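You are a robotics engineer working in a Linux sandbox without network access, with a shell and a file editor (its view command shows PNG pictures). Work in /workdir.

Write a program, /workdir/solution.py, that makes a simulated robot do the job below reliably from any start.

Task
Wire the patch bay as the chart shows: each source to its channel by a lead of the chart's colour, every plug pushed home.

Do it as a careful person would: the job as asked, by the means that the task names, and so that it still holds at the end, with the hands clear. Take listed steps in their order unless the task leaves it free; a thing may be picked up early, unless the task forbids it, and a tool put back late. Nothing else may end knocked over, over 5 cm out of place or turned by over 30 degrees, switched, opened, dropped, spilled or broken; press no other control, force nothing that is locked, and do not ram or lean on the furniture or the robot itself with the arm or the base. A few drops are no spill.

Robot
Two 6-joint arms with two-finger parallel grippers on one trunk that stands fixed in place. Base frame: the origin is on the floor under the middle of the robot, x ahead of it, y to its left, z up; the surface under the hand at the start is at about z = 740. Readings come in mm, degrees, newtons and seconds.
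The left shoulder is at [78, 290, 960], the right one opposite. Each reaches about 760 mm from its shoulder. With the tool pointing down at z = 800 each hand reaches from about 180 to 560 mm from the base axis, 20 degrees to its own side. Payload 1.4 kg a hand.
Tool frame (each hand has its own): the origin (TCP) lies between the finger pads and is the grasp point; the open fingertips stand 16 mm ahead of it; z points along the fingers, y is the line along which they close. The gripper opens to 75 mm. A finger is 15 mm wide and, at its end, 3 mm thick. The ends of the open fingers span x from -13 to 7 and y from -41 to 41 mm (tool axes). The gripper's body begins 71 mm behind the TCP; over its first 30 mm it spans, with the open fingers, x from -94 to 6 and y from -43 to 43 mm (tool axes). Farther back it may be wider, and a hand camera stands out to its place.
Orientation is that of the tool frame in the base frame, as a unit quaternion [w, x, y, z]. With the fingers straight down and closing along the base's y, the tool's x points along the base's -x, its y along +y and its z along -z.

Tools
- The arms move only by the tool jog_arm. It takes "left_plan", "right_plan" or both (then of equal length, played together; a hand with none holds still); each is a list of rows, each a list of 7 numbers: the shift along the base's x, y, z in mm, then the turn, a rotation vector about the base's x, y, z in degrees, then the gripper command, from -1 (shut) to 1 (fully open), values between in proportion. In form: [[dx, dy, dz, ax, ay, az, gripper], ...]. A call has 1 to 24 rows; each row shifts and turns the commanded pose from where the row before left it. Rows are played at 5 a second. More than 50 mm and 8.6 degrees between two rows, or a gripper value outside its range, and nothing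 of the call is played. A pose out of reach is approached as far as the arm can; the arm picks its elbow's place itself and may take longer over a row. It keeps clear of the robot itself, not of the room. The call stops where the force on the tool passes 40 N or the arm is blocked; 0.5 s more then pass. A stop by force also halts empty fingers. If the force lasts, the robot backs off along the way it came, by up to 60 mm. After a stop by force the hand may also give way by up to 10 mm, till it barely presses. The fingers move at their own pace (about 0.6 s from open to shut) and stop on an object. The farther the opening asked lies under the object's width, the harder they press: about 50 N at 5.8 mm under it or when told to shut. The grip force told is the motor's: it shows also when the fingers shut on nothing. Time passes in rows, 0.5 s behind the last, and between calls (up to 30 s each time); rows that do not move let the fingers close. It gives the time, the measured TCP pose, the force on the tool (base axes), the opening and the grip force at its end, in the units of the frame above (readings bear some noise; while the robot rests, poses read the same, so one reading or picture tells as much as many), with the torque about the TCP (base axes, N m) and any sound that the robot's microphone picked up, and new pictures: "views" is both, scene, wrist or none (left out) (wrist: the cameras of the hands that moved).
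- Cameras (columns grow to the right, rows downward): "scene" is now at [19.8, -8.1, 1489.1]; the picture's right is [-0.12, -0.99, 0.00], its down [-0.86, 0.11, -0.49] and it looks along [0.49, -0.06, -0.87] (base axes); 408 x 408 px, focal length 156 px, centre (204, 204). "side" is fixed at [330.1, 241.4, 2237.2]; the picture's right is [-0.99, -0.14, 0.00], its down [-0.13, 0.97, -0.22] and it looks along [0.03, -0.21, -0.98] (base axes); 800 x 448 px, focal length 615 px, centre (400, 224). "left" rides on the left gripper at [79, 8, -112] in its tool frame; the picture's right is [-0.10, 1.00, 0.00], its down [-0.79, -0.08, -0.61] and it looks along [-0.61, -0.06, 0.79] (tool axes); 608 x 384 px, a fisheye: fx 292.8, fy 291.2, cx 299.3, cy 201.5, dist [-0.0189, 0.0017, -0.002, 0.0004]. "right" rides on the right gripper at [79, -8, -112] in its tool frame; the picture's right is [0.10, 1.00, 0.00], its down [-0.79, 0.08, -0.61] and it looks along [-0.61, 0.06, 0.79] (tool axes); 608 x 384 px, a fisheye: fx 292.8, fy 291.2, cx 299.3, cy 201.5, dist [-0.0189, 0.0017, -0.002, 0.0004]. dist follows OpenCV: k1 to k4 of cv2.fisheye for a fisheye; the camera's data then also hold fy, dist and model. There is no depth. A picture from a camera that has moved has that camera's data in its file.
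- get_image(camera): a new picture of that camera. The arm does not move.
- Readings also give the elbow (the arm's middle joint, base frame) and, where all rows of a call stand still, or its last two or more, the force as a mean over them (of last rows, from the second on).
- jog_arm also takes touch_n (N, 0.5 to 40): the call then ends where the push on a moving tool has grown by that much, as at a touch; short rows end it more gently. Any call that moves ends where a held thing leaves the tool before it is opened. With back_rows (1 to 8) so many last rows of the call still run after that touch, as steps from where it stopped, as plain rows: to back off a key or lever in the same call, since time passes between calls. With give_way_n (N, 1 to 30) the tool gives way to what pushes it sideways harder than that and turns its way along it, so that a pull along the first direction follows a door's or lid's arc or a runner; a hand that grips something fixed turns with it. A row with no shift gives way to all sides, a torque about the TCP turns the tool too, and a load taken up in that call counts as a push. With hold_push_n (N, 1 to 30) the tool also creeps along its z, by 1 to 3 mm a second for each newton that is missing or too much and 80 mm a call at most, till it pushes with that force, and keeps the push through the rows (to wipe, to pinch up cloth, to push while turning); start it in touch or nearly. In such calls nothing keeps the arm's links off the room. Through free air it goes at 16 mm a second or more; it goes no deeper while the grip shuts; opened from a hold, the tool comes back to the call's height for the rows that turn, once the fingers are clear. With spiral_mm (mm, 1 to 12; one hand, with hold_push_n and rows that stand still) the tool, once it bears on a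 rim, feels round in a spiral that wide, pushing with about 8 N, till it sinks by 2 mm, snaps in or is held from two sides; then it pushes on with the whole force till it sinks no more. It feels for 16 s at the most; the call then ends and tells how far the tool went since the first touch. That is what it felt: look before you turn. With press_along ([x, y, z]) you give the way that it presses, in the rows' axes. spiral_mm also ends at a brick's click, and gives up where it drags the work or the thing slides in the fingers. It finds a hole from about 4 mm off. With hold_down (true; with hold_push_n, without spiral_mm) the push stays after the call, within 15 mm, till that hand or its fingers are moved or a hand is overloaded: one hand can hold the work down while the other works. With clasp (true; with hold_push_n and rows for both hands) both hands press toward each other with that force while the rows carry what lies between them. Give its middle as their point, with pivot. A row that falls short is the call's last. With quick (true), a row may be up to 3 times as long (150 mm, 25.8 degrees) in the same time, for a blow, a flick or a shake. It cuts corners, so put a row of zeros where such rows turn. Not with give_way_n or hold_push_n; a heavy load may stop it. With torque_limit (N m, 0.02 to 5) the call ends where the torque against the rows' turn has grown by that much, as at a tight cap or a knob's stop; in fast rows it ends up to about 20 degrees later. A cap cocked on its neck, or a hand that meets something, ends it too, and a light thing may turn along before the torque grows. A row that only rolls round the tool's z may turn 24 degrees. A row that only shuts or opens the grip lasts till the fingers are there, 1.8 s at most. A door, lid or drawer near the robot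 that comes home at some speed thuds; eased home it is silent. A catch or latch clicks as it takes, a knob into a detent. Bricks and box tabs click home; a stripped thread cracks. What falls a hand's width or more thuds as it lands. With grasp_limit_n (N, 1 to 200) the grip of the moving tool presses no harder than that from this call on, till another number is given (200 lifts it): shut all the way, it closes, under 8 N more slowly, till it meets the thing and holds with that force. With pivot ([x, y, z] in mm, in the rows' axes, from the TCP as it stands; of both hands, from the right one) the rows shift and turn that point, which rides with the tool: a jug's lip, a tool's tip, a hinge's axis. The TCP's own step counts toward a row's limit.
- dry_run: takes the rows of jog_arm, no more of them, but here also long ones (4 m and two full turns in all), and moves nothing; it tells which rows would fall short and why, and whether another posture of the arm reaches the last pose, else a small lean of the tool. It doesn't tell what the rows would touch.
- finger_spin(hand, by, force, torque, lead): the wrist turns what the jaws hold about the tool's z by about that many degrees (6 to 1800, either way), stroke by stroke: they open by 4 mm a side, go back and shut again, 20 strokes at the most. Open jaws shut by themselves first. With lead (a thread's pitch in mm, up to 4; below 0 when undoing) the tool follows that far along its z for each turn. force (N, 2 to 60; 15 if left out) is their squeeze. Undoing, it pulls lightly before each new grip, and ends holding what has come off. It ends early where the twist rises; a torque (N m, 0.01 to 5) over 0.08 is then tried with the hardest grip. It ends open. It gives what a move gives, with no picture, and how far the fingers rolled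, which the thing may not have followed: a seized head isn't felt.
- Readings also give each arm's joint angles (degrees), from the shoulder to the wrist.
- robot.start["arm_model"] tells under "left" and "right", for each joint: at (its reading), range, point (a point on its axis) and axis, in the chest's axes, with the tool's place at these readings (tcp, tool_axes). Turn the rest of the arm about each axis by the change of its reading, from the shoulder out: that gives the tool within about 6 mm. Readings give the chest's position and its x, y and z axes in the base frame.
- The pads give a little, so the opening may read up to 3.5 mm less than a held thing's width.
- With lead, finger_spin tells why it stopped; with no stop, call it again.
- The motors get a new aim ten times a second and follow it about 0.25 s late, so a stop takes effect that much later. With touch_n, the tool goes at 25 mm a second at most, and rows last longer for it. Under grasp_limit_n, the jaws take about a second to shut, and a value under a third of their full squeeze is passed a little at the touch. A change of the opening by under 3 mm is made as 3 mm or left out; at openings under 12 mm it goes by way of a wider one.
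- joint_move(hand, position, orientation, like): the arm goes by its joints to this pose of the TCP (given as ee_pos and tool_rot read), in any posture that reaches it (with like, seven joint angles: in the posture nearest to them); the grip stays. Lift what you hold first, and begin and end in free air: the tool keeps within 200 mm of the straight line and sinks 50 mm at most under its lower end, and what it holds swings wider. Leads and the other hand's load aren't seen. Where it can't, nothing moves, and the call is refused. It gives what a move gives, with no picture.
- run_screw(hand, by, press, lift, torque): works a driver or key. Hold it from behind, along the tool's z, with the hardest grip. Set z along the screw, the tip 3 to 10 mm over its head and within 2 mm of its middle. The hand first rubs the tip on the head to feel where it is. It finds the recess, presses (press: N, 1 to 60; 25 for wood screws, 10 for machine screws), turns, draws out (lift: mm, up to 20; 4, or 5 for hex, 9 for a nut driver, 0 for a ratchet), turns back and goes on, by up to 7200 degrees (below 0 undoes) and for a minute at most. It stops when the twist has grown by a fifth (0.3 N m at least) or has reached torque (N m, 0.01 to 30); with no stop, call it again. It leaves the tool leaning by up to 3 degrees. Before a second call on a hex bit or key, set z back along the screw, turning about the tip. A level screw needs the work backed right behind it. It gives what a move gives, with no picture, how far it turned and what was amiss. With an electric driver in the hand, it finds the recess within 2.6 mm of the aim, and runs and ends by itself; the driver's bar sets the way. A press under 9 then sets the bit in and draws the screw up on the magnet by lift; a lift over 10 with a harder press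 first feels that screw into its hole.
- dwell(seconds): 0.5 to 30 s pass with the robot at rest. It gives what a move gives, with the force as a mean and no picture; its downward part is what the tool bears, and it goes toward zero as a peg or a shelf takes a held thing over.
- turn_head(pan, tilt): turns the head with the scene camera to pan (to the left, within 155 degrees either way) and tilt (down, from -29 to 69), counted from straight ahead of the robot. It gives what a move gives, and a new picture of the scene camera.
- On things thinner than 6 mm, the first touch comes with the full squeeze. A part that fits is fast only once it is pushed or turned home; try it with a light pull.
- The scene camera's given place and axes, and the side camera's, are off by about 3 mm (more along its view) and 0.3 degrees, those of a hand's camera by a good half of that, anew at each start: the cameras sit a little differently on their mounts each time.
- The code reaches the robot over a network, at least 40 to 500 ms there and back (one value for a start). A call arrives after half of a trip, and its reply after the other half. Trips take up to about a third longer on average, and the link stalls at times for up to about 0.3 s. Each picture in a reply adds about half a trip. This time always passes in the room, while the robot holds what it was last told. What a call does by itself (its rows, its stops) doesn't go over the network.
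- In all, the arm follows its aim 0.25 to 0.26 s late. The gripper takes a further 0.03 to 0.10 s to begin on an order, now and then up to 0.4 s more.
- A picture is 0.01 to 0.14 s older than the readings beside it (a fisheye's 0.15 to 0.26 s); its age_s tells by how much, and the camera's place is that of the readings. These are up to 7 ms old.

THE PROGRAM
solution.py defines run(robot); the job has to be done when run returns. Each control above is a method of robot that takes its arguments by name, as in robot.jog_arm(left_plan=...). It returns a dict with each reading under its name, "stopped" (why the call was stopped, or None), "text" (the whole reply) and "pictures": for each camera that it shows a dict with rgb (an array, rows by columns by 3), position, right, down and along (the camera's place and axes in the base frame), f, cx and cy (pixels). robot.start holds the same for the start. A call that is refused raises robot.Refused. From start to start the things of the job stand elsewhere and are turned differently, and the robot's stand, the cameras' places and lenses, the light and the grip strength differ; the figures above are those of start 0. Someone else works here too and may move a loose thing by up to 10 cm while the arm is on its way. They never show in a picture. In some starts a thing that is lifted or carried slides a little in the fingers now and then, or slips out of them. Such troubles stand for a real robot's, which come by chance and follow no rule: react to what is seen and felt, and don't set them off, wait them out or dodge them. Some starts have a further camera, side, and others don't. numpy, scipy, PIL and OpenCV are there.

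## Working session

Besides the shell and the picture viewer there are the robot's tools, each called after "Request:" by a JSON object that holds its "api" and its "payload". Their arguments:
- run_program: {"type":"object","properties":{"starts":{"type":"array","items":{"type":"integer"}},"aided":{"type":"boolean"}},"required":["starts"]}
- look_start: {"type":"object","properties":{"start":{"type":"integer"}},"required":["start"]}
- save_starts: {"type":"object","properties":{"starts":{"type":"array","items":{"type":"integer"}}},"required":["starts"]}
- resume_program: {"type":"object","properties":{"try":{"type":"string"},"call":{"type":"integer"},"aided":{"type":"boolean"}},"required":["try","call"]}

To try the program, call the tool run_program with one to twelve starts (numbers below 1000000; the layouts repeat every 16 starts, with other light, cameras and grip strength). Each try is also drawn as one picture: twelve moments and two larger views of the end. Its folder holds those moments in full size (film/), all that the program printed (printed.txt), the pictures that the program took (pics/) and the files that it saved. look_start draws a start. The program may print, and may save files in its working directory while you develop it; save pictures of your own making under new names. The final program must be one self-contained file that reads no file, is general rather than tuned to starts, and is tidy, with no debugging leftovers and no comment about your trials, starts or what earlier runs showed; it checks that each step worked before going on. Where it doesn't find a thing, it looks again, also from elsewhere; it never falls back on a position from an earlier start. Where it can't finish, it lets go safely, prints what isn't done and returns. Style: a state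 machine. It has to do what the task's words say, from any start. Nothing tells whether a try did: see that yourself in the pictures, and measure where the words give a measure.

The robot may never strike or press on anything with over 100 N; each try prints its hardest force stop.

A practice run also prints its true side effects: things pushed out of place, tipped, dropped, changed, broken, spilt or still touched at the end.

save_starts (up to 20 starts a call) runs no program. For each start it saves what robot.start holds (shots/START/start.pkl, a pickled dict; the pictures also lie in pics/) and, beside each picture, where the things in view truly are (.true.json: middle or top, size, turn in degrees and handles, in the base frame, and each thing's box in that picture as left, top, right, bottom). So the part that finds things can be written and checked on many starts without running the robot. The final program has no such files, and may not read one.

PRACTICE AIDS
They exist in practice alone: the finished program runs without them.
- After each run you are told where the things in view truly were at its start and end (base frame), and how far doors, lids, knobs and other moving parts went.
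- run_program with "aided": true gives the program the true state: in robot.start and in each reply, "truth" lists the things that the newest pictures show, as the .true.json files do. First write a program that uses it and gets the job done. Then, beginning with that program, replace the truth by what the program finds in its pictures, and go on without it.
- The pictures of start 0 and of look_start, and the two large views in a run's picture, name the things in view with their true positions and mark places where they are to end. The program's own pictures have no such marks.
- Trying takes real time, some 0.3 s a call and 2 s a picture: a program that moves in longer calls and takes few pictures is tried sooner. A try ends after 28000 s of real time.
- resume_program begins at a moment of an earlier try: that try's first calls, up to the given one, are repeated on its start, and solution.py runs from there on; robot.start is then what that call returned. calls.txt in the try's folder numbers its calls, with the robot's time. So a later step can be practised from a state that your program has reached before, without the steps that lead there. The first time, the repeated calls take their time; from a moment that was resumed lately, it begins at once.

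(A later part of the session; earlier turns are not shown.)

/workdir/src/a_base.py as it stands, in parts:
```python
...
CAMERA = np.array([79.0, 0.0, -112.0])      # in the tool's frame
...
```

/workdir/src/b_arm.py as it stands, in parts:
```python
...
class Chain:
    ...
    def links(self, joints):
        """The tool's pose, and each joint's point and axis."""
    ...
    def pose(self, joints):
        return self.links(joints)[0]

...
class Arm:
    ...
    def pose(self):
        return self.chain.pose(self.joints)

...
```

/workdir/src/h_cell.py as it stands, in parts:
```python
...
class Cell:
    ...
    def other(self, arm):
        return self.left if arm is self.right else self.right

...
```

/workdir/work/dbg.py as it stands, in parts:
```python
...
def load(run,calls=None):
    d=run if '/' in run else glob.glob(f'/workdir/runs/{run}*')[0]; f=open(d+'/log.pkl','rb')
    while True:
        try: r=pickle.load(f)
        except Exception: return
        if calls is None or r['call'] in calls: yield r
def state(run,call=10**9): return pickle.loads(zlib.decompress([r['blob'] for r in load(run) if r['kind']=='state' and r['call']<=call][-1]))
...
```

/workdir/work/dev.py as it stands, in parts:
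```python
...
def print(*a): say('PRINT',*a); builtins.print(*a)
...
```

```bash
cd /workdir && for d in runs/014_start*; do echo $d; grep -hE "TIP|stopped|DEPTH|SEAT" $d/out.txt | cut -c1-60 | awk '{printf "%s | ", $0} END{print ""}' | sed 's/\[[0-9]* [0-9]*s\] //g; s/held[^|]*//g; s/TIP [0-9]* //g' | cut -c1-900; done; grep -h "blocked" runs/0[01]*/out.txt | cut -c1-230 | head -20
```

```text
runs/014_start0
[-4.8  3.7  0.9] | [-5.2  0.6  1.1] | [12.9 -0.2  0.2] | [18.3 -0.1  0.6] | [18.5 -0.1  0.6] | [19.2  0.1  0.5] | [19.4  0.   0.5] | [19.3  0.1  0.4] | [19.4 -0.   0.5] | [20.6  0.1  0.4] | [20.1  0.   0.4] | [20.6  0.1  0.4] | [20.8  0.   0.4] | [21.5  0.1  0.5] | [31.1  0.1  0.5] | DEPTH 3 30.879377739511824 | [-7.2 -2.9 -5.6] | [-5.9 -0.5 -0. ] | [13.8  0.2 -1.9] | [30.7  0.4 -3.2] | DEPTH 14 19.64383079625486 | 
runs/014_start1
[-4.2  0.4 -0.4] | [12.1 -0.   0.2] | [18.9 -0.   0.2] | [20.2  0.1  0.1] | [20.7  0.   0.1] | [20.9  0.   0.1] | [21.   0.1  0.1] | [30.9  0.2  0. ] | DEPTH 3 29.736274374854872 | [-11.2  -5.1  -4.1] | [-6.6 -0.2 -0.1] | [13.7  0.  -0.2] | [21.6  0.2 -0.4] | [22.2  0.  -0.5] | [22.   0.3 -0.2] | [22.4  0.3 -0.4] | [23.7  0.4 -0.4] | [28.1  0.1 -0.5] | [32.3 -0.1 -0.7] | DEPTH 14 30.008468802403 | 
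runs/014_start10
[-6.6 -2.2 -2.7] | [-5.2 -1.1 -1. ] | [-5.   0.3 -0.2] | [11.2  0.1 -0.2] | [18.1 -0.   0. ] | [18.3 -0.   0.1] | [19.2 -0.1  0.1] | [19.2 -0.1  0.1] | [20.2  0.  -0.1] | [20.2 -0.1 -0. ] | [20.2 -0.1  0.1] | [30.6  0.2  0.1] | DEPTH 3 29.812693710122744 | [-6.1 -1.7 -2.7] | [-6.3 -0.8 -0.8] | [12.6  0.1 -0.2] | [18.8  0.1 -0.2] | [19.3  0.1 -0.1] | [21.  -0.1 -0.2] | [21.7  0.  -0.2] | [23.3 -0.  -0.2] | [26.9 -0.2 -0.3] | [29.7 -0.3 -0.1] | DEPTH 14 30.567417869149835 | 
runs/014_start11
[-10.3  -1.5  -4.3] | [-5.2 -0.8  0.2] | [12.1 -0.1  0.5] | [18.8  0.   0.6] | [19.4  0.   0.6] | [19.5 -0.   0.6] | [19.7  0.   0.6] | [19.9  0.   0.7] | [20.3  0.1  0.6] | [20.5  0.1  0.6] | [21.2  0.1  0.6] | [31.4  0.1  0. ] | DEPTH 3 31.196715195111096 | [-9.2 -1.7 -3. ] | [-4.4  0.1  0.1] | [12.3 -0.1  0.4] | [18.4 -0.   0.5] | [18.5  0.   0.6] | [23.5  0.2  0.4] | [27.5  0.   0.1] | [31.4  0.2  0.1] | DEPTH 14 30.277733911871906 | 
runs/014_start12
[-3.2  4.9 -1.6] | [-0.9 -0.2  1.3] | [-4.8 -0.5 -0.4] | [15.9 -0.8  8.7] | [24.8  0.4  4.4] | [30.5  0.8  4.3] | DEPTH 3 None | [-2.8  0.  -1.2] | [-3.9  0.6  1.3] | [14.1  2.7  9.7] | [22.5  3.7  5. ] | [15.3  3.1  9.7] | [ 9.9  2.5 13.4] | [18.3  3.   6.6] | [ 11.2   1.7 -39.9] | [ 17.4  -1.9 -27.2] | 
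runs/014_start13
  r _run_module_as_main/_run_code/pick/grip [310.6  |     raise Setback(f"the {self.hand} arm: {reply['stopped']}" | sol.Setback: the right arm: stopped in row 1 (right hand): t | 
runs/014_start2
[-2.9  1.7  0.8] | [-12.9   0.8   0.2] | [ 0.4 -0.4  5. ] | [-6.7  0.3 -0.6] | [20.7  2.4  3.8] | [20.7  2.5  3.2] | [19.8  2.7  2.9] | [20.3  2.8  2.9] | [20.7  2.8  2.9] | [21.7  2.8  2.7] | [20.2  2.7  3.1] | [18.9  2.4  3.2] | [19.3  2.4  3.1] | [ 4.5  0.8 11.4] | [ 4.7  0.8 11.6] | [ 5.3  0.7 11.2] | [18.9  2.4  3.4] | [ 3.6  0.7 10.9] | DEPTH 3 None | [-11.2   0.2   0.1] | [-5.4  0.4  0.6] | [12.7  0.1 -0.1] | [21.4  0.2  0.6] | [21.   0.   0.5] | [23.9  0.   0.3] | [27.   0.2 -0.1] | [30.7  0.1 -0.2] | DEPTH 14 27.624731201909356 | 
runs/014_start3
[-7.3 -2.4 -3.8] | [-5.7  0.2 -0.2] | [11.5 -0.  -0. ] | [18.7 -0.   0.2] | [19.6 -0.   0.1] | [19.7 -0.1  0.2] | [20.  -0.1  0.2] | [20.3 -0.1  0.2] | [20.6 -0.1  0.2] | [20.9 -0.1  0.2] | [28.9 -0.2  0.3] | DEPTH 3 28.82207465171615 | 
runs/014_start4
[-10.5   1.   -2.8] | [-4.9  1.1 -0.1] | [12.7 -0.1 -0.2] | [19.6 -0.1  0.1] | [19.4 -0.2  0.2] | [19.9 -0.1  0.1] | [20.2 -0.1  0.2] | [20.9 -0.1  0.1] | [20.9 -0.1  0.1] | [21.1 -0.1  0.2] | [21.3 -0.   0.3] | [22.  -0.1  0.2] | [22.4  0.   0.1] | [25.8 -0.1  0.4] | [28.8  0.1  0.5] | DEPTH 3 27.513769994440054 | [-9.  -2.  -4.5] | [-6.  -0.9  0.4] | [10.9 -0.4  0. ] | [16.9 -0.4  0.2] | [18.5 -0.3  0.3] | [19.2 -0.2  0.1] | [20.6 -0.  -0. ] | [22.5  0.  -0.2] | [21.8  0.4 -0.1] | [22.1  0.2 -0.1] | [25.1  0.2 -0.1] | [27.5  0.2 -0.3] | [30.1  0.3 -0.3] | DEPTH 14 28.914608791849616 | 
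runs/014_start6
[-6.4  0.6 -4.6] | [-6.9 -0.1  0. ] | [12.   0.4 -0.2] | [19.4  0.4 -0. ] | [19.9  0.1 -0. ] | [19.3  0.   0.1] | [20.2  0.2 -0.1] | [20.3  0.   0.1] | [21.6  0.1 -0.1] | [21.6  0.1  0.1] | [22.7  0.2  0.1] | [25.6  0.2  0.2] | [29.   0.3  0.1] | DEPTH 3 27.782939848387457 | [-9.   1.2 -1.3] | [-3.1 -0.2  0.8] | [12.6  0.3  0. ] | [18.9  0.2  0.1] | [19.7  0.3 -0.1] | [20.4  0.1  0.2] | [25.8  0.1 -0.1] | [29.3  0.  -0. ] | DEPTH 14 30.828953072485717 | 
runs/014_start7
[-7.5 -2.1 -0.7] | [-4.1  2.6  2.2] | [-5.2  1.  -0.2] | [13.1  0.1  0. ] | [19.8  0.1  0.1] | [20.1  0.   0.1] | [20.6  0.1  0.1] | [21.1  0.1  0.1] | [21.1  0.1  0.1] | [21.5  0.1  0.1] | [21.9  0.1  0.1] | [22.1  0.   0.2] | [22.2  0.1  0.2] | [31.6 -0.   0.1] | DEPTH 3 30.05089617464313 | 
runs/014_start9
[-6.5  0.   1. ] | [10.6  0.1  0.4] | [16.7  0.1  0.5] | [17.4 -0.   0.7] | [18.5  0.1  0.5] | [19.   0.2  0.5] | [18.9  0.1  0.6] | [18.8  0.1  0.5] | [19.1  0.1  0.6] | [19.4  0.1  0.5] | [19.6  0.1  0.5] | [20.2  0.1  0.5] | [20.   0.1  0.5] | [20.5  0.1  0.5] | [28.4  0.2  0.4] | DEPTH 3 29.931871322250856 | [-10.2  -3.   -4.1] | [-7.7 -1.1 -0.2] | [11.4  0.2  0.1] | [14.7  0.2 -0.1] | [17.5  0.5  0.1] | [19.4  0.3  0.1] | [20.1  0.3  0. ] | [22.4  0.5 -0.4] | [22.7  0.3 -0.1] | [23.4  0.3 -0.2] | [25.1  0.3 -0.1] | [26.4  0.2 -0.1] | [28.1  0.1 -0. ] | [ 17.4   1.2 -25.5] | [32.3  0.5 -0.6] | DEPTH 14 30.40592961607831 | 
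9 F27 t 97.1 p [ 458.7 -167.7  825.7] lag [ -3.42  -1.67  -8.62 -32.97   8.01  -0.81] tau [-0.25 -0.66 -0.59 -0.42  0.21  0.03] F [-0.2  0.4 -0.8] w 12.4 stopped in row 4 (right hand): the arm was blocked; the commanded pose is no
1 F25 t 98.3 p [ 459.  -167.5  825.9] lag [ -2.67  -2.67  -6.74 -31.48   8.18  -0.31] tau [-2.64 -4.34 -8.38 -4.72  1.13  0.1 ] F [-19.39  -0.02  -3.99] w 12.4 stopped in row 5 (right hand): the arm was blocked; the commanded pose
[47 157s]   r _run_code/seat_state/seat/press [ 435.5 -219.5  785.4] [-2.1 38.4  0.1] lag [ -2.   -1.7  -7.9 -25.7   6.1  -0.4] F [-0.1, 2.1, -1.5] w 12.4 PIC stopped in row 11 (right hand): the arm was blocked; the commanded pose
[47 157s] PRINT SEAT: the right arm: stopped in row 11 (right hand): the arm was blocked; the commanded pose is now the measured one
[400 1031s]   l _run_code/seat_state/seat/press [457.5  92.5 784.4] [-3.2 48.2 -4.4] lag [ -4.8  -2.4  -9.4 -20.4   9.9  -1.2] F [0.1, -1.1, -0.5] w 12.4 PIC stopped in row 11 (left hand): the arm was blocked; the commanded pose i
[400 1031s] PRINT SEAT: the left arm: stopped in row 11 (left hand): the arm was blocked; the commanded pose is now the measured one
[520 1340s]   l _run_code/seat_state/seat/press [464.2  90.9 821.3] [-2.4 39.4  1.9] lag [ -4.   -1.5  -6.5 -29.6   8.3  -0.7] F [-3.1, 1.2, -3.2] w 12.4 PIC stopped in row 10 (left hand): the arm was blocked; the commanded pose i
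[520 1340s] PRINT SEAT: the left arm: stopped in row 10 (left hand): the arm was blocked; the commanded pose is now the measured one
```

```bash
cd /workdir && cat src/e_table.py src/f_chart.py
```

```text
# ---------------------------------------------------------------------------
# What lies on the table
# ---------------------------------------------------------------------------

def bay_hides(bay, eye, points):
    """Which points lie in, or from the eye behind, the bay and the plugs that stand out of it."""
    eye, points = bay.inverse(eye), bay.inverse(points)
    hidden = np.zeros(points.shape[:-1], bool)
    for low, high in (((0, -BAY_LENGTH / 2, -10), (400, BAY_LENGTH / 2, BAY_HEIGHT)),
                      ((-2 * PLUG_HALF, JACKS[-1, 1], ROW_HEIGHTS[1]), (0, JACKS[0, 1], ROW_HEIGHTS[0]))):
        ends = (np.array([low, high]) - eye) / (points - eye + 1e-6)[..., None, :]
        hidden |= ends.min(-2).max(-1) < np.minimum(ends.max(-2).min(-1), 1)
    return hidden


def table_shows(view, bay, points, slant=60.0):
    """Which points of the table the picture shows, and steeply enough."""
    steep = unit(view.camera.origin - points)[..., 2] > np.cos(np.radians(slant))
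    return steep & view.clear(view.project(points)) & ~bay_hides(bay, view.camera.origin, points)


def tint(view, colour):
    """How clearly each pixel has a lead's colour rather than the table's, from 0 to 1."""
    if "tint " + colour not in view.layers:
        layer = view.layer(colour)
        small = np.clip(cv2.resize(layer, None, fx=0.25, fy=0.25, interpolation=cv2.INTER_AREA) * 255, 12, 255)
        table = cv2.resize(cv2.medianBlur(small.astype(np.uint8), 21), layer.shape[::-1]) / np.float32(255)
        view.layers["tint " + colour] = np.clip((layer - table - 0.03) / 0.25, 0, 1)
    return view.layers["tint " + colour]


def strands(view, colour):
    """How clearly each pixel belongs to something narrow of a lead's colour, from 0 to 1."""
    if "strands " + colour not in view.layers:
        layer = view.layer(colour)
        around = cv2.medianBlur(np.clip(layer * 160 + 100, 0, 255).astype(np.uint8), 19) / np.float32(160) - 100 / 160
        contrast = np.minimum(layer - around - 0.02, 2 * layer + 0.25 * (colour == "blue"))
        view.layers["strands " + colour] = np.clip(contrast / 0.22, 0, 1) * view.layers["clear"]
    return view.layers["strands " + colour]


def lying_plug(view, guess, search=None):
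    """Fit a plug that lies on the table."""
    return fit_plug(view, guess, np.cross(UP, guess.axis), (8, 8, 0.3, 15, 3), search)


def boot_evidence(view, plug):
    """Above zero if the black boot and the cord show behind the plug rather than before it."""
    def darkest(sense):
        points = plug.centre + sense * np.outer([20.5, 23, 25.5], plug.axis)
        return np.log(sample(view.layer("grey"), view.project(points)).mean() + 10)

    def cord(sense):
        points = (plug.centre - 2 * UP + sense * np.array([33, 37, 41, 45])[:, None, None] * plug.axis
                  + np.outer(np.arange(-5, 6), np.cross(UP, plug.axis)))
        return sample(strands(view, plug.colour), view.project(points)).max(1).mean()

    return darkest(1) - darkest(-1) + 1.5 * (cord(-1) - cord(1))


def find_plugs(view, bay, slant=60.0):
    """The plugs that a picture shows lying on the table."""
    step, eye = 1.5, view.camera.origin
    reach = (eye[2] - TABLE_Z) * np.tan(np.radians(slant))
    xs, ys = np.arange(max(eye[0] - reach, 200), min(eye[0] + reach, 800), step), eye[1] + np.arange(-reach, reach, step)
    grid = np.stack(np.meshgrid(xs, ys, TABLE_Z + PLUG_RADIUS), -1)[:, :, 0]
    uv, shown = view.project(grid), table_shows(view, bay, grid, slant)
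    x, y = np.meshgrid(*[np.arange(-18, 19) * step] * 2)
    yaws, plugs = np.arange(0, 180, 15), []
    for colour in COLOURS:
        image, scores = sample(tint(view, colour), uv) * shown, []
        for c, s, _ in map(heading, yaws):
            along, across = np.abs(c * x + s * y), np.abs(c * y - s * x)
            body, ends = (along < 15) & (across < 5.5), (along > 19) & (along < 26) & (across < 6)
            scores.append(cv2.filter2D(image, -1, body / body.sum() - 0.3 * ends / ends.sum()))
        score, best = np.max(scores, 0), np.argmax(scores, 0)
        for _ in range(12):
            at = np.unravel_index(score.argmax(), score.shape)
            if score[at] < 0.45:
                break
            plug = Plug(colour, grid[at], heading(yaws[best[at]]))
            plug = lying_plug(view, plug)
            evidence = boot_evidence(view, plug)
            plug = lying_plug(view, Plug(colour, plug.centre, plug.axis * np.sign(evidence)))
            offset = grid - grid[at]
            along = offset @ heading(yaws[best[at]])
            score[(np.abs(along) < 26) & (np.sum(offset ** 2, -1) - along ** 2 < 11 ** 2)] = 0
            whole = table_shows(view, bay, plug.centre + np.outer([-20, 20], plug.axis), slant + 3).all()
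            if whole and plug.quality > 0.6 and abs(evidence) > 0.25 and not any(plug.gap(other) < 10 for other in plugs):
                plugs.append(plug)
    return plugs


def trace_cord(view, plug):
    """Follow a plug's cord over the table, as far as a cord is long."""
    step, bends = 9.0, np.arange(-36, 37, 6.0)
    own = strands(view, plug.colour)
    cover = 0.4 * np.max([strands(view, colour) for colour in COLOURS] + [1 - view.layers["clear"]], 0)
    image = cv2.GaussianBlur(np.maximum(own, cover), (0, 0), 0.7)
    paths, yaws, scores = plug.boot[None, None], np.array([plug.yaw + 180]), np.zeros(1)
    for count in range(int(CORD_LENGTH / step)):
        yaws = yaws[:, None] + bends
        stride = step * np.stack([np.cos(np.radians(yaws)), np.sin(np.radians(yaws)), 0 * yaws - 0.18 * (count < 3)], -1)
        points = paths[:, None, None, -1] + stride[:, :, None] * np.array([[0.33], [0.67], [1.0]])
        gains = sample(image, view.project(points)).mean(-1) - 0.25 * (bends / 36) ** 2
        scores, ends = (scores[:, None] + gains).ravel(), points[:, :, -1].reshape(-1, 3)
        order = np.argsort(-scores)[:400]
        _, distinct = np.unique(np.column_stack([ends[order, :2] // 3, yaws.ravel()[order] // 12]), axis=0, return_index=True)
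        keep = order[np.sort(distinct)[:60]]
        paths = np.concatenate([paths[keep // len(bends)], ends[keep, None]], 1)
        yaws, scores = yaws.ravel()[keep], scores[keep]
    return paths[0], sample(own, view.project(paths[0]))


class Lead:
    """A lead as it lies or will lie: its plugs on the table, points along its cord, and the jack that holds one end."""

    def __init__(self, colour, plugs, cord, jack=None, slant=0.0):
        self.colour, self.plugs, self.cord, self.jack, self.slant = colour, plugs, cord, jack, slant

    @property
    def plug_points(self):
        return np.reshape([np.linspace(plug.boot, plug.tip, 9) for plug in self.plugs], (-1, 3))

    @property
    def points(self):
        return np.vstack([self.cord, self.plug_points])

    def has(self, plug):
        return self.colour == plug.colour and any(plug.gap(own) < 28 for own in self.plugs)


def find_leads(view, bay):
    """The leads in a picture; a plug whose cord doesn't lead to another makes a lead by itself."""
    plugs = find_plugs(view, bay)
    traces = [trace_cord(view, plug) for plug in plugs]

    def miss(a, b):
        path, strength = traces[a]
        return np.linalg.norm(path[-3:] - plugs[b].boot, axis=1).min() + 60 * max(0.6 - strength.mean(), 0)

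    def slant(members):
        return max(np.degrees(np.arccos(unit(view.camera.origin - plug.centre)[2])) for plug in members)

    pairs = sorted((min(miss(a, b), miss(b, a)), a, b) for a, b in itertools.combinations(range(len(plugs)), 2)
                   if plugs[a].colour == plugs[b].colour)
    leads, free = [], set(range(len(plugs)))
    for distance, a, b in pairs:
        if distance < 32 and {a, b} <= free:
            free -= {a, b}
            members = [plugs[a], plugs[b]]
            leads.append(Lead(plugs[a].colour, members, traces[a if miss(a, b) < miss(b, a) else b][0], slant=slant(members)))
    for a in free:
        path, strength = traces[a]
        seen = np.argmax(np.cumsum(strength - 0.5)) + 1
        if seen >= 3:
            leads.append(Lead(plugs[a].colour, [plugs[a]], path[:seen], slant=slant([plugs[a]])))
    return leads


# ---------------------------------------------------------------------------
# The chart
# ---------------------------------------------------------------------------

Wire = collections.namedtuple("Wire", "source channel colour")


def dot_rows(dots, weights):
    """Straight, evenly spaced rows of one dot a column, best first, each from left to right."""
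    rows = []
    for a, b in itertools.permutations(dots, 2):
        span = b - a
        pitch = np.linalg.norm(span) / (COLUMNS - 1)
        if pitch < 20 or span[0] < 4 * abs(span[1]):
            continue
        along, across = ((dots - a) @ np.array([unit(span), unit(span)[::-1] * [1, -1]]).T).T
        places = np.arange(COLUMNS)[:, None]
        for bow in (-0.024, -0.012, 0.0, 0.012, 0.024):
            distance = np.hypot(along - pitch * (places + bow * places * (COLUMNS - 1 - places)), 2 * across)
            if distance.min(1).max() < 0.2 * pitch:
                rows.append((weights[distance.argmin(1)].min(), tuple(distance.argmin(1))))
    return [dots[list(row)] for _, row in sorted(set(rows), reverse=True)]


def read_chart(view, bay):
    """The chart's wires, or None if it can't be read."""
    y, z = np.meshgrid(np.arange(400, -400, -1.25), np.arange(480, 80, -1.25))
    uv = view.project(bay(np.stack([0 * y + 200, y, z], -1)))
    light = sample(view.rgb.max(-1).astype(np.float32), uv)
    paper = cv2.GaussianBlur(cv2.dilate(light, np.ones((21, 21))), (0, 0), 5) + 10
    solid = cv2.GaussianBlur(cv2.erode(1 - light / paper, cv2.getStructuringElement(cv2.MORPH_ELLIPSE, (5, 5))), (0, 0), 1.5)
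    spot = (solid - cv2.GaussianBlur(solid, (0, 0), 6)) * view.clear(uv)
    rows, columns = np.nonzero((spot == cv2.dilate(spot, np.ones((11, 11)))) & (spot > 0.15))
    order = np.argsort(-spot[rows, columns])[:70]
    dots = np.column_stack([columns, rows])[order].astype(float)
    tints = [sample(np.clip(view.layer(colour) / 0.3, 0, 1), uv) for colour in COLOURS]
    shares = np.linspace(0.15, 0.85, 24)[:, None]
    for upper, lower in itertools.permutations(dot_rows(dots, spot[rows, columns][order])[:4], 2):
        if np.min(lower[:, 1] - upper[:, 1]) < 20:
            continue
        lines = upper[:, None, None] + shares * (lower[None, :, None] - upper[:, None, None])
        inked = np.array([sample(image, lines) for image in tints])
        own = inked.mean(-1)
        score = np.minimum(inked.max(0).mean(-1), 1.5 * own.max(0))
        sources, channels = linear_sum_assignment(-score)
        if score[sources, channels].min() > 0.6:
            return [Wire(int(source), COLUMNS + int(channel), COLOURS[own[:, source, channel].argmax()])
                    for source, channel in zip(sources, channels)]
    return None
```

```bash
cd /workdir && cat > work/t42.py <<'E'
exec(open('/workdir/work/dbg.py').read())
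def skel(a,j):
    pose,(_, _, elbow, pitch, _, wrist), _ = a.chain.links(j)
    ends = ((elbow, pitch), (pitch, wrist), (wrist, pose([-30, 0, -60])), (wrist, pose(CAMERA)),(pose([-30,0,-60]),pose([0,0,0])))
    return np.vstack([np.linspace(p, q, 8) for p, q in ends])
def dd(A,B):
    D=cdist(A,B); i,j=np.unravel_index(D.argmin(),D.shape); return '%3.0f(%d,%d)'%(D.min(),i//8,j//8)
for run in ('016_start0','016_start3'):
  job=state(run,70); last={}; arms={a.hand:a for a in job.arms}
  for r in load(run):
    if r['kind']!='call': continue
    a=arms[r['hand']]; o=job.other(a)
    if r['who'][-2:]==['seat','press']:
        h=last[o.hand]
        aims=[r['aim']]
        if r['call']==129 and run[-1]=='3': p=last[a.hand]['aim']; aims+=[p+(r['aim']-p)*s for s in (0.5,0.6,0.75)]
        for aim in aims: print(run,r['call'],r['hand'][0],'aim-aim',dd(skel(a,aim),skel(o,h['aim'])),'aim-act',dd(skel(a,aim),skel(o,h['reading'])),'act-act',dd(skel(a,r['reading']),skel(o,h['reading'])),a.chain.pose(aim).origin,o.chain.pose(h['aim']).origin)
    last[r['hand']]=r
E
python3 work/t42.py
```

```text
016_start0 44 r aim-aim 177(4,1) aim-act  93(4,4) act-act 136(4,4) [ 515.94 -210.64  870.65] [446.08 -40.73 720.23]
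016_start0 45 r aim-aim 166(3,2) aim-act 109(4,4) act-act 132(4,4) [ 550.59 -213.36  910.47] [446.08 -40.73 720.23]
016_start0 46 r aim-aim 163(3,1) aim-act 118(3,4) act-act 127(4,4) [ 565.25 -215.18  929.66] [446.08 -40.73 720.23]
016_start0 47 r aim-aim 162(3,1) aim-act 113(3,4) act-act 129(4,4) [ 572.05 -215.65  931.49] [446.08 -40.73 720.23]
016_start0 397 l aim-aim 165(4,2) aim-act 138(4,4) act-act 170(4,4) [527.89  87.26 873.58] [477.83 -90.66 754.06]
016_start0 398 l aim-aim 166(3,2) aim-act 145(4,2) act-act 167(4,4) [558.21  93.94 909.89] [477.83 -90.66 754.06]
016_start0 399 l aim-aim 160(3,2) aim-act 146(3,4) act-act 166(4,4) [578.96 102.78 941.28] [477.83 -90.66 754.06]
016_start0 400 l aim-aim 161(3,2) aim-act 147(3,4) act-act 166(4,4) [580.91 104.79 941.85] [477.83 -90.66 754.06]
016_start0 476 r aim-aim  97(4,2) aim-act  79(4,4) act-act 118(4,4) [512.38  42.25 841.56] [489.21 157.89 748.37]
016_start0 477 r aim-aim 113(4,1) aim-act  83(4,4) act-act 115(4,4) [553.69  29.27 866.71] [489.21 157.89 748.37]
016_start0 478 r aim-aim 101(3,2) aim-act  94(4,2) act-act 113(4,4) [578.15  15.83 889.48] [489.21 157.89 748.37]
016_start0 518 l aim-aim 165(4,1) aim-act 128(4,4) act-act 155(4,4) [525.66  80.45 895.29] [475.52 -91.06 750.57]
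016_start0 519 l aim-aim 169(3,2) aim-act 131(4,2) act-act 151(4,4) [562.46  79.64 930.7 ] [475.52 -91.06 750.57]
016_start0 520 l aim-aim 153(3,1) aim-act 127(3,2) act-act 150(4,4) [594.97  84.23 973.59] [475.52 -91.06 750.57]
016_start0 734 r aim-aim 180(4,2) aim-act 103(4,4) act-act 139(4,4) [ 541.21 -118.21  860.68] [467.96  55.09 720.21]
016_start0 735 r aim-aim 180(3,1) aim-act 129(4,4) act-act 138(4,4) [ 589.85 -125.97  894.85] [467.96  55.09 720.21]
016_start0 808 r aim-aim 180(4,1) aim-act 112(4,4) act-act 134(4,4) [ 514.01 -122.99  896.31] [461.64  56.46 717.79]
016_start0 809 r aim-aim 181(3,1) aim-act 124(4,4) act-act 128(4,4) [ 543.89 -128.83  928.52] [461.64  56.46 717.79]
016_start0 810 r aim-aim 169(3,1) aim-act 127(3,4) act-act 128(4,4) [ 569.85 -135.1   960.74] [461.64  56.46 717.79]
016_start3 43 r aim-aim 148(4,2) aim-act 123(4,4) act-act 148(4,4) [525.23  43.13 837.99] [476.4  199.52 747.03]
016_start3 44 r aim-aim 147(3,2) aim-act 132(4,4) act-act 142(4,4) [561.92  34.59 863.36] [476.4  199.52 747.03]
016_start3 45 r aim-aim 135(3,2) aim-act 123(3,4) act-act 140(4,4) [595.54  23.4  890.06] [476.4  199.52 747.03]
016_start3 75 l aim-aim 143(4,2) aim-act 126(4,4) act-act 154(4,4) [522.69 -30.81 831.03] [ 485.66 -183.64  742.42]
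016_start3 76 l aim-aim 147(3,2) aim-act 128(4,4) act-act 149(4,4) [560.82 -26.25 858.34] [ 485.66 -183.64  742.42]
016_start3 77 l aim-aim 135(3,2) aim-act 130(3,4) act-act 147(4,4) [594.42 -14.75 885.97] [ 485.66 -183.64  742.42]
016_start3 101 l aim-aim 150(4,2) aim-act 131(4,4) act-act 152(4,4) [520.02 -29.08 864.83] [ 483.73 -188.75  743.23]
016_start3 102 l aim-aim 159(4,1) aim-act 133(4,2) act-act 146(4,4) [556.55 -24.31 890.71] [ 483.73 -188.75  743.23]
016_start3 103 l aim-aim 146(3,2) aim-act 136(3,4) act-act 145(4,4) [590.89 -12.62 916.93] [ 483.73 -188.75  743.23]
016_start3 129 r aim-aim  63(4,2) aim-act  44(4,4) act-act 100(4,4) [519.73 119.33 829.96] [475.52 189.16 746.69]
016_start3 129 r aim-aim  52(4,2) aim-act  57(4,4) act-act 100(4,4) [494.19 125.83 814.9 ] [475.52 189.16 746.69]
016_start3 129 r aim-aim  54(4,2) aim-act  53(4,4) act-act 100(4,4) [499.38 124.69 817.84] [475.52 189.16 746.69]
016_start3 129 r aim-aim  57(4,2) aim-act  48(4,4) act-act 100(4,4) [507.09 122.83 822.31] [475.52 189.16 746.69]
016_start3 130 r aim-aim  81(4,1) aim-act  53(4,4) act-act 100(4,4) [553.52 106.7  850.83] [475.52 189.16 746.69]
016_start3 131 r aim-aim  71(3,2) aim-act  66(4,2) act-act 100(4,4) [576.7   93.71 871.55] [475.52 189.16 746.69]
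016_start3 132 r aim-aim  62(3,2) aim-act  67(3,4) act-act  99(4,4) [593.75  82.03 888.7 ] [475.52 189.16 746.69]
016_start3 133 r aim-aim  62(3,2) aim-act  67(3,4) act-act  99(4,4) [593.8   82.07 888.88] [475.52 189.16 746.69]
016_start3 134 r aim-aim  61(3,2) aim-act  67(3,4) act-act 100(4,4) [591.36  82.05 884.71] [475.52 189.16 746.69]
016_start3 135 r aim-aim  60(3,2) aim-act  69(3,4) act-act 100(4,4) [586.95  82.7  882.6 ] [475.52 189.16 746.69]
016_start3 136 r aim-aim  58(3,2) aim-act  71(3,4) act-act 101(4,4) [583.31  83.59 879.75] [475.52 189.16 746.69]
016_start3 137 r aim-aim  57(3,2) aim-act  70(2,2) act-act 101(4,4) [580.55  84.13 877.14] [475.52 189.16 746.69]
016_start3 138 r aim-aim  55(3,2) aim-act  67(2,2) act-act 101(4,4) [578.13  84.9  875.  ] [475.52 189.16 746.69]
```

```bash
cd /workdir && ls runs/018_start3 runs/018_start3/film runs/016_start0/film; ls runs/018_start3/pics | head -4; cat runs/018_start3/printed.txt | head -5
```

```text
runs/016_start0/film:
00_0s.png
01_57s.png
02_154s.png
03_243s.png
04_378s.png
05_727s.png
06_903s.png
07_1239s.png
08_1528s.png
09_1882s.png
10_2568s.png
11_2806s.png

runs/018_start3:
calls.txt
film
film.png
log.pkl
out.txt
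pics
printed.txt
solution.py

runs/018_start3/film:
00_340s.png
01_340s.png
02_340s.png
03_360s.png
04_360s.png
05_360s.png
06_360s.png
07_360s.png
08_360s.png
09_371s.png
10_371s.png
11_371s.png
156_right.json
156_right.png
158_right.json
158_right.png
CRASH
```

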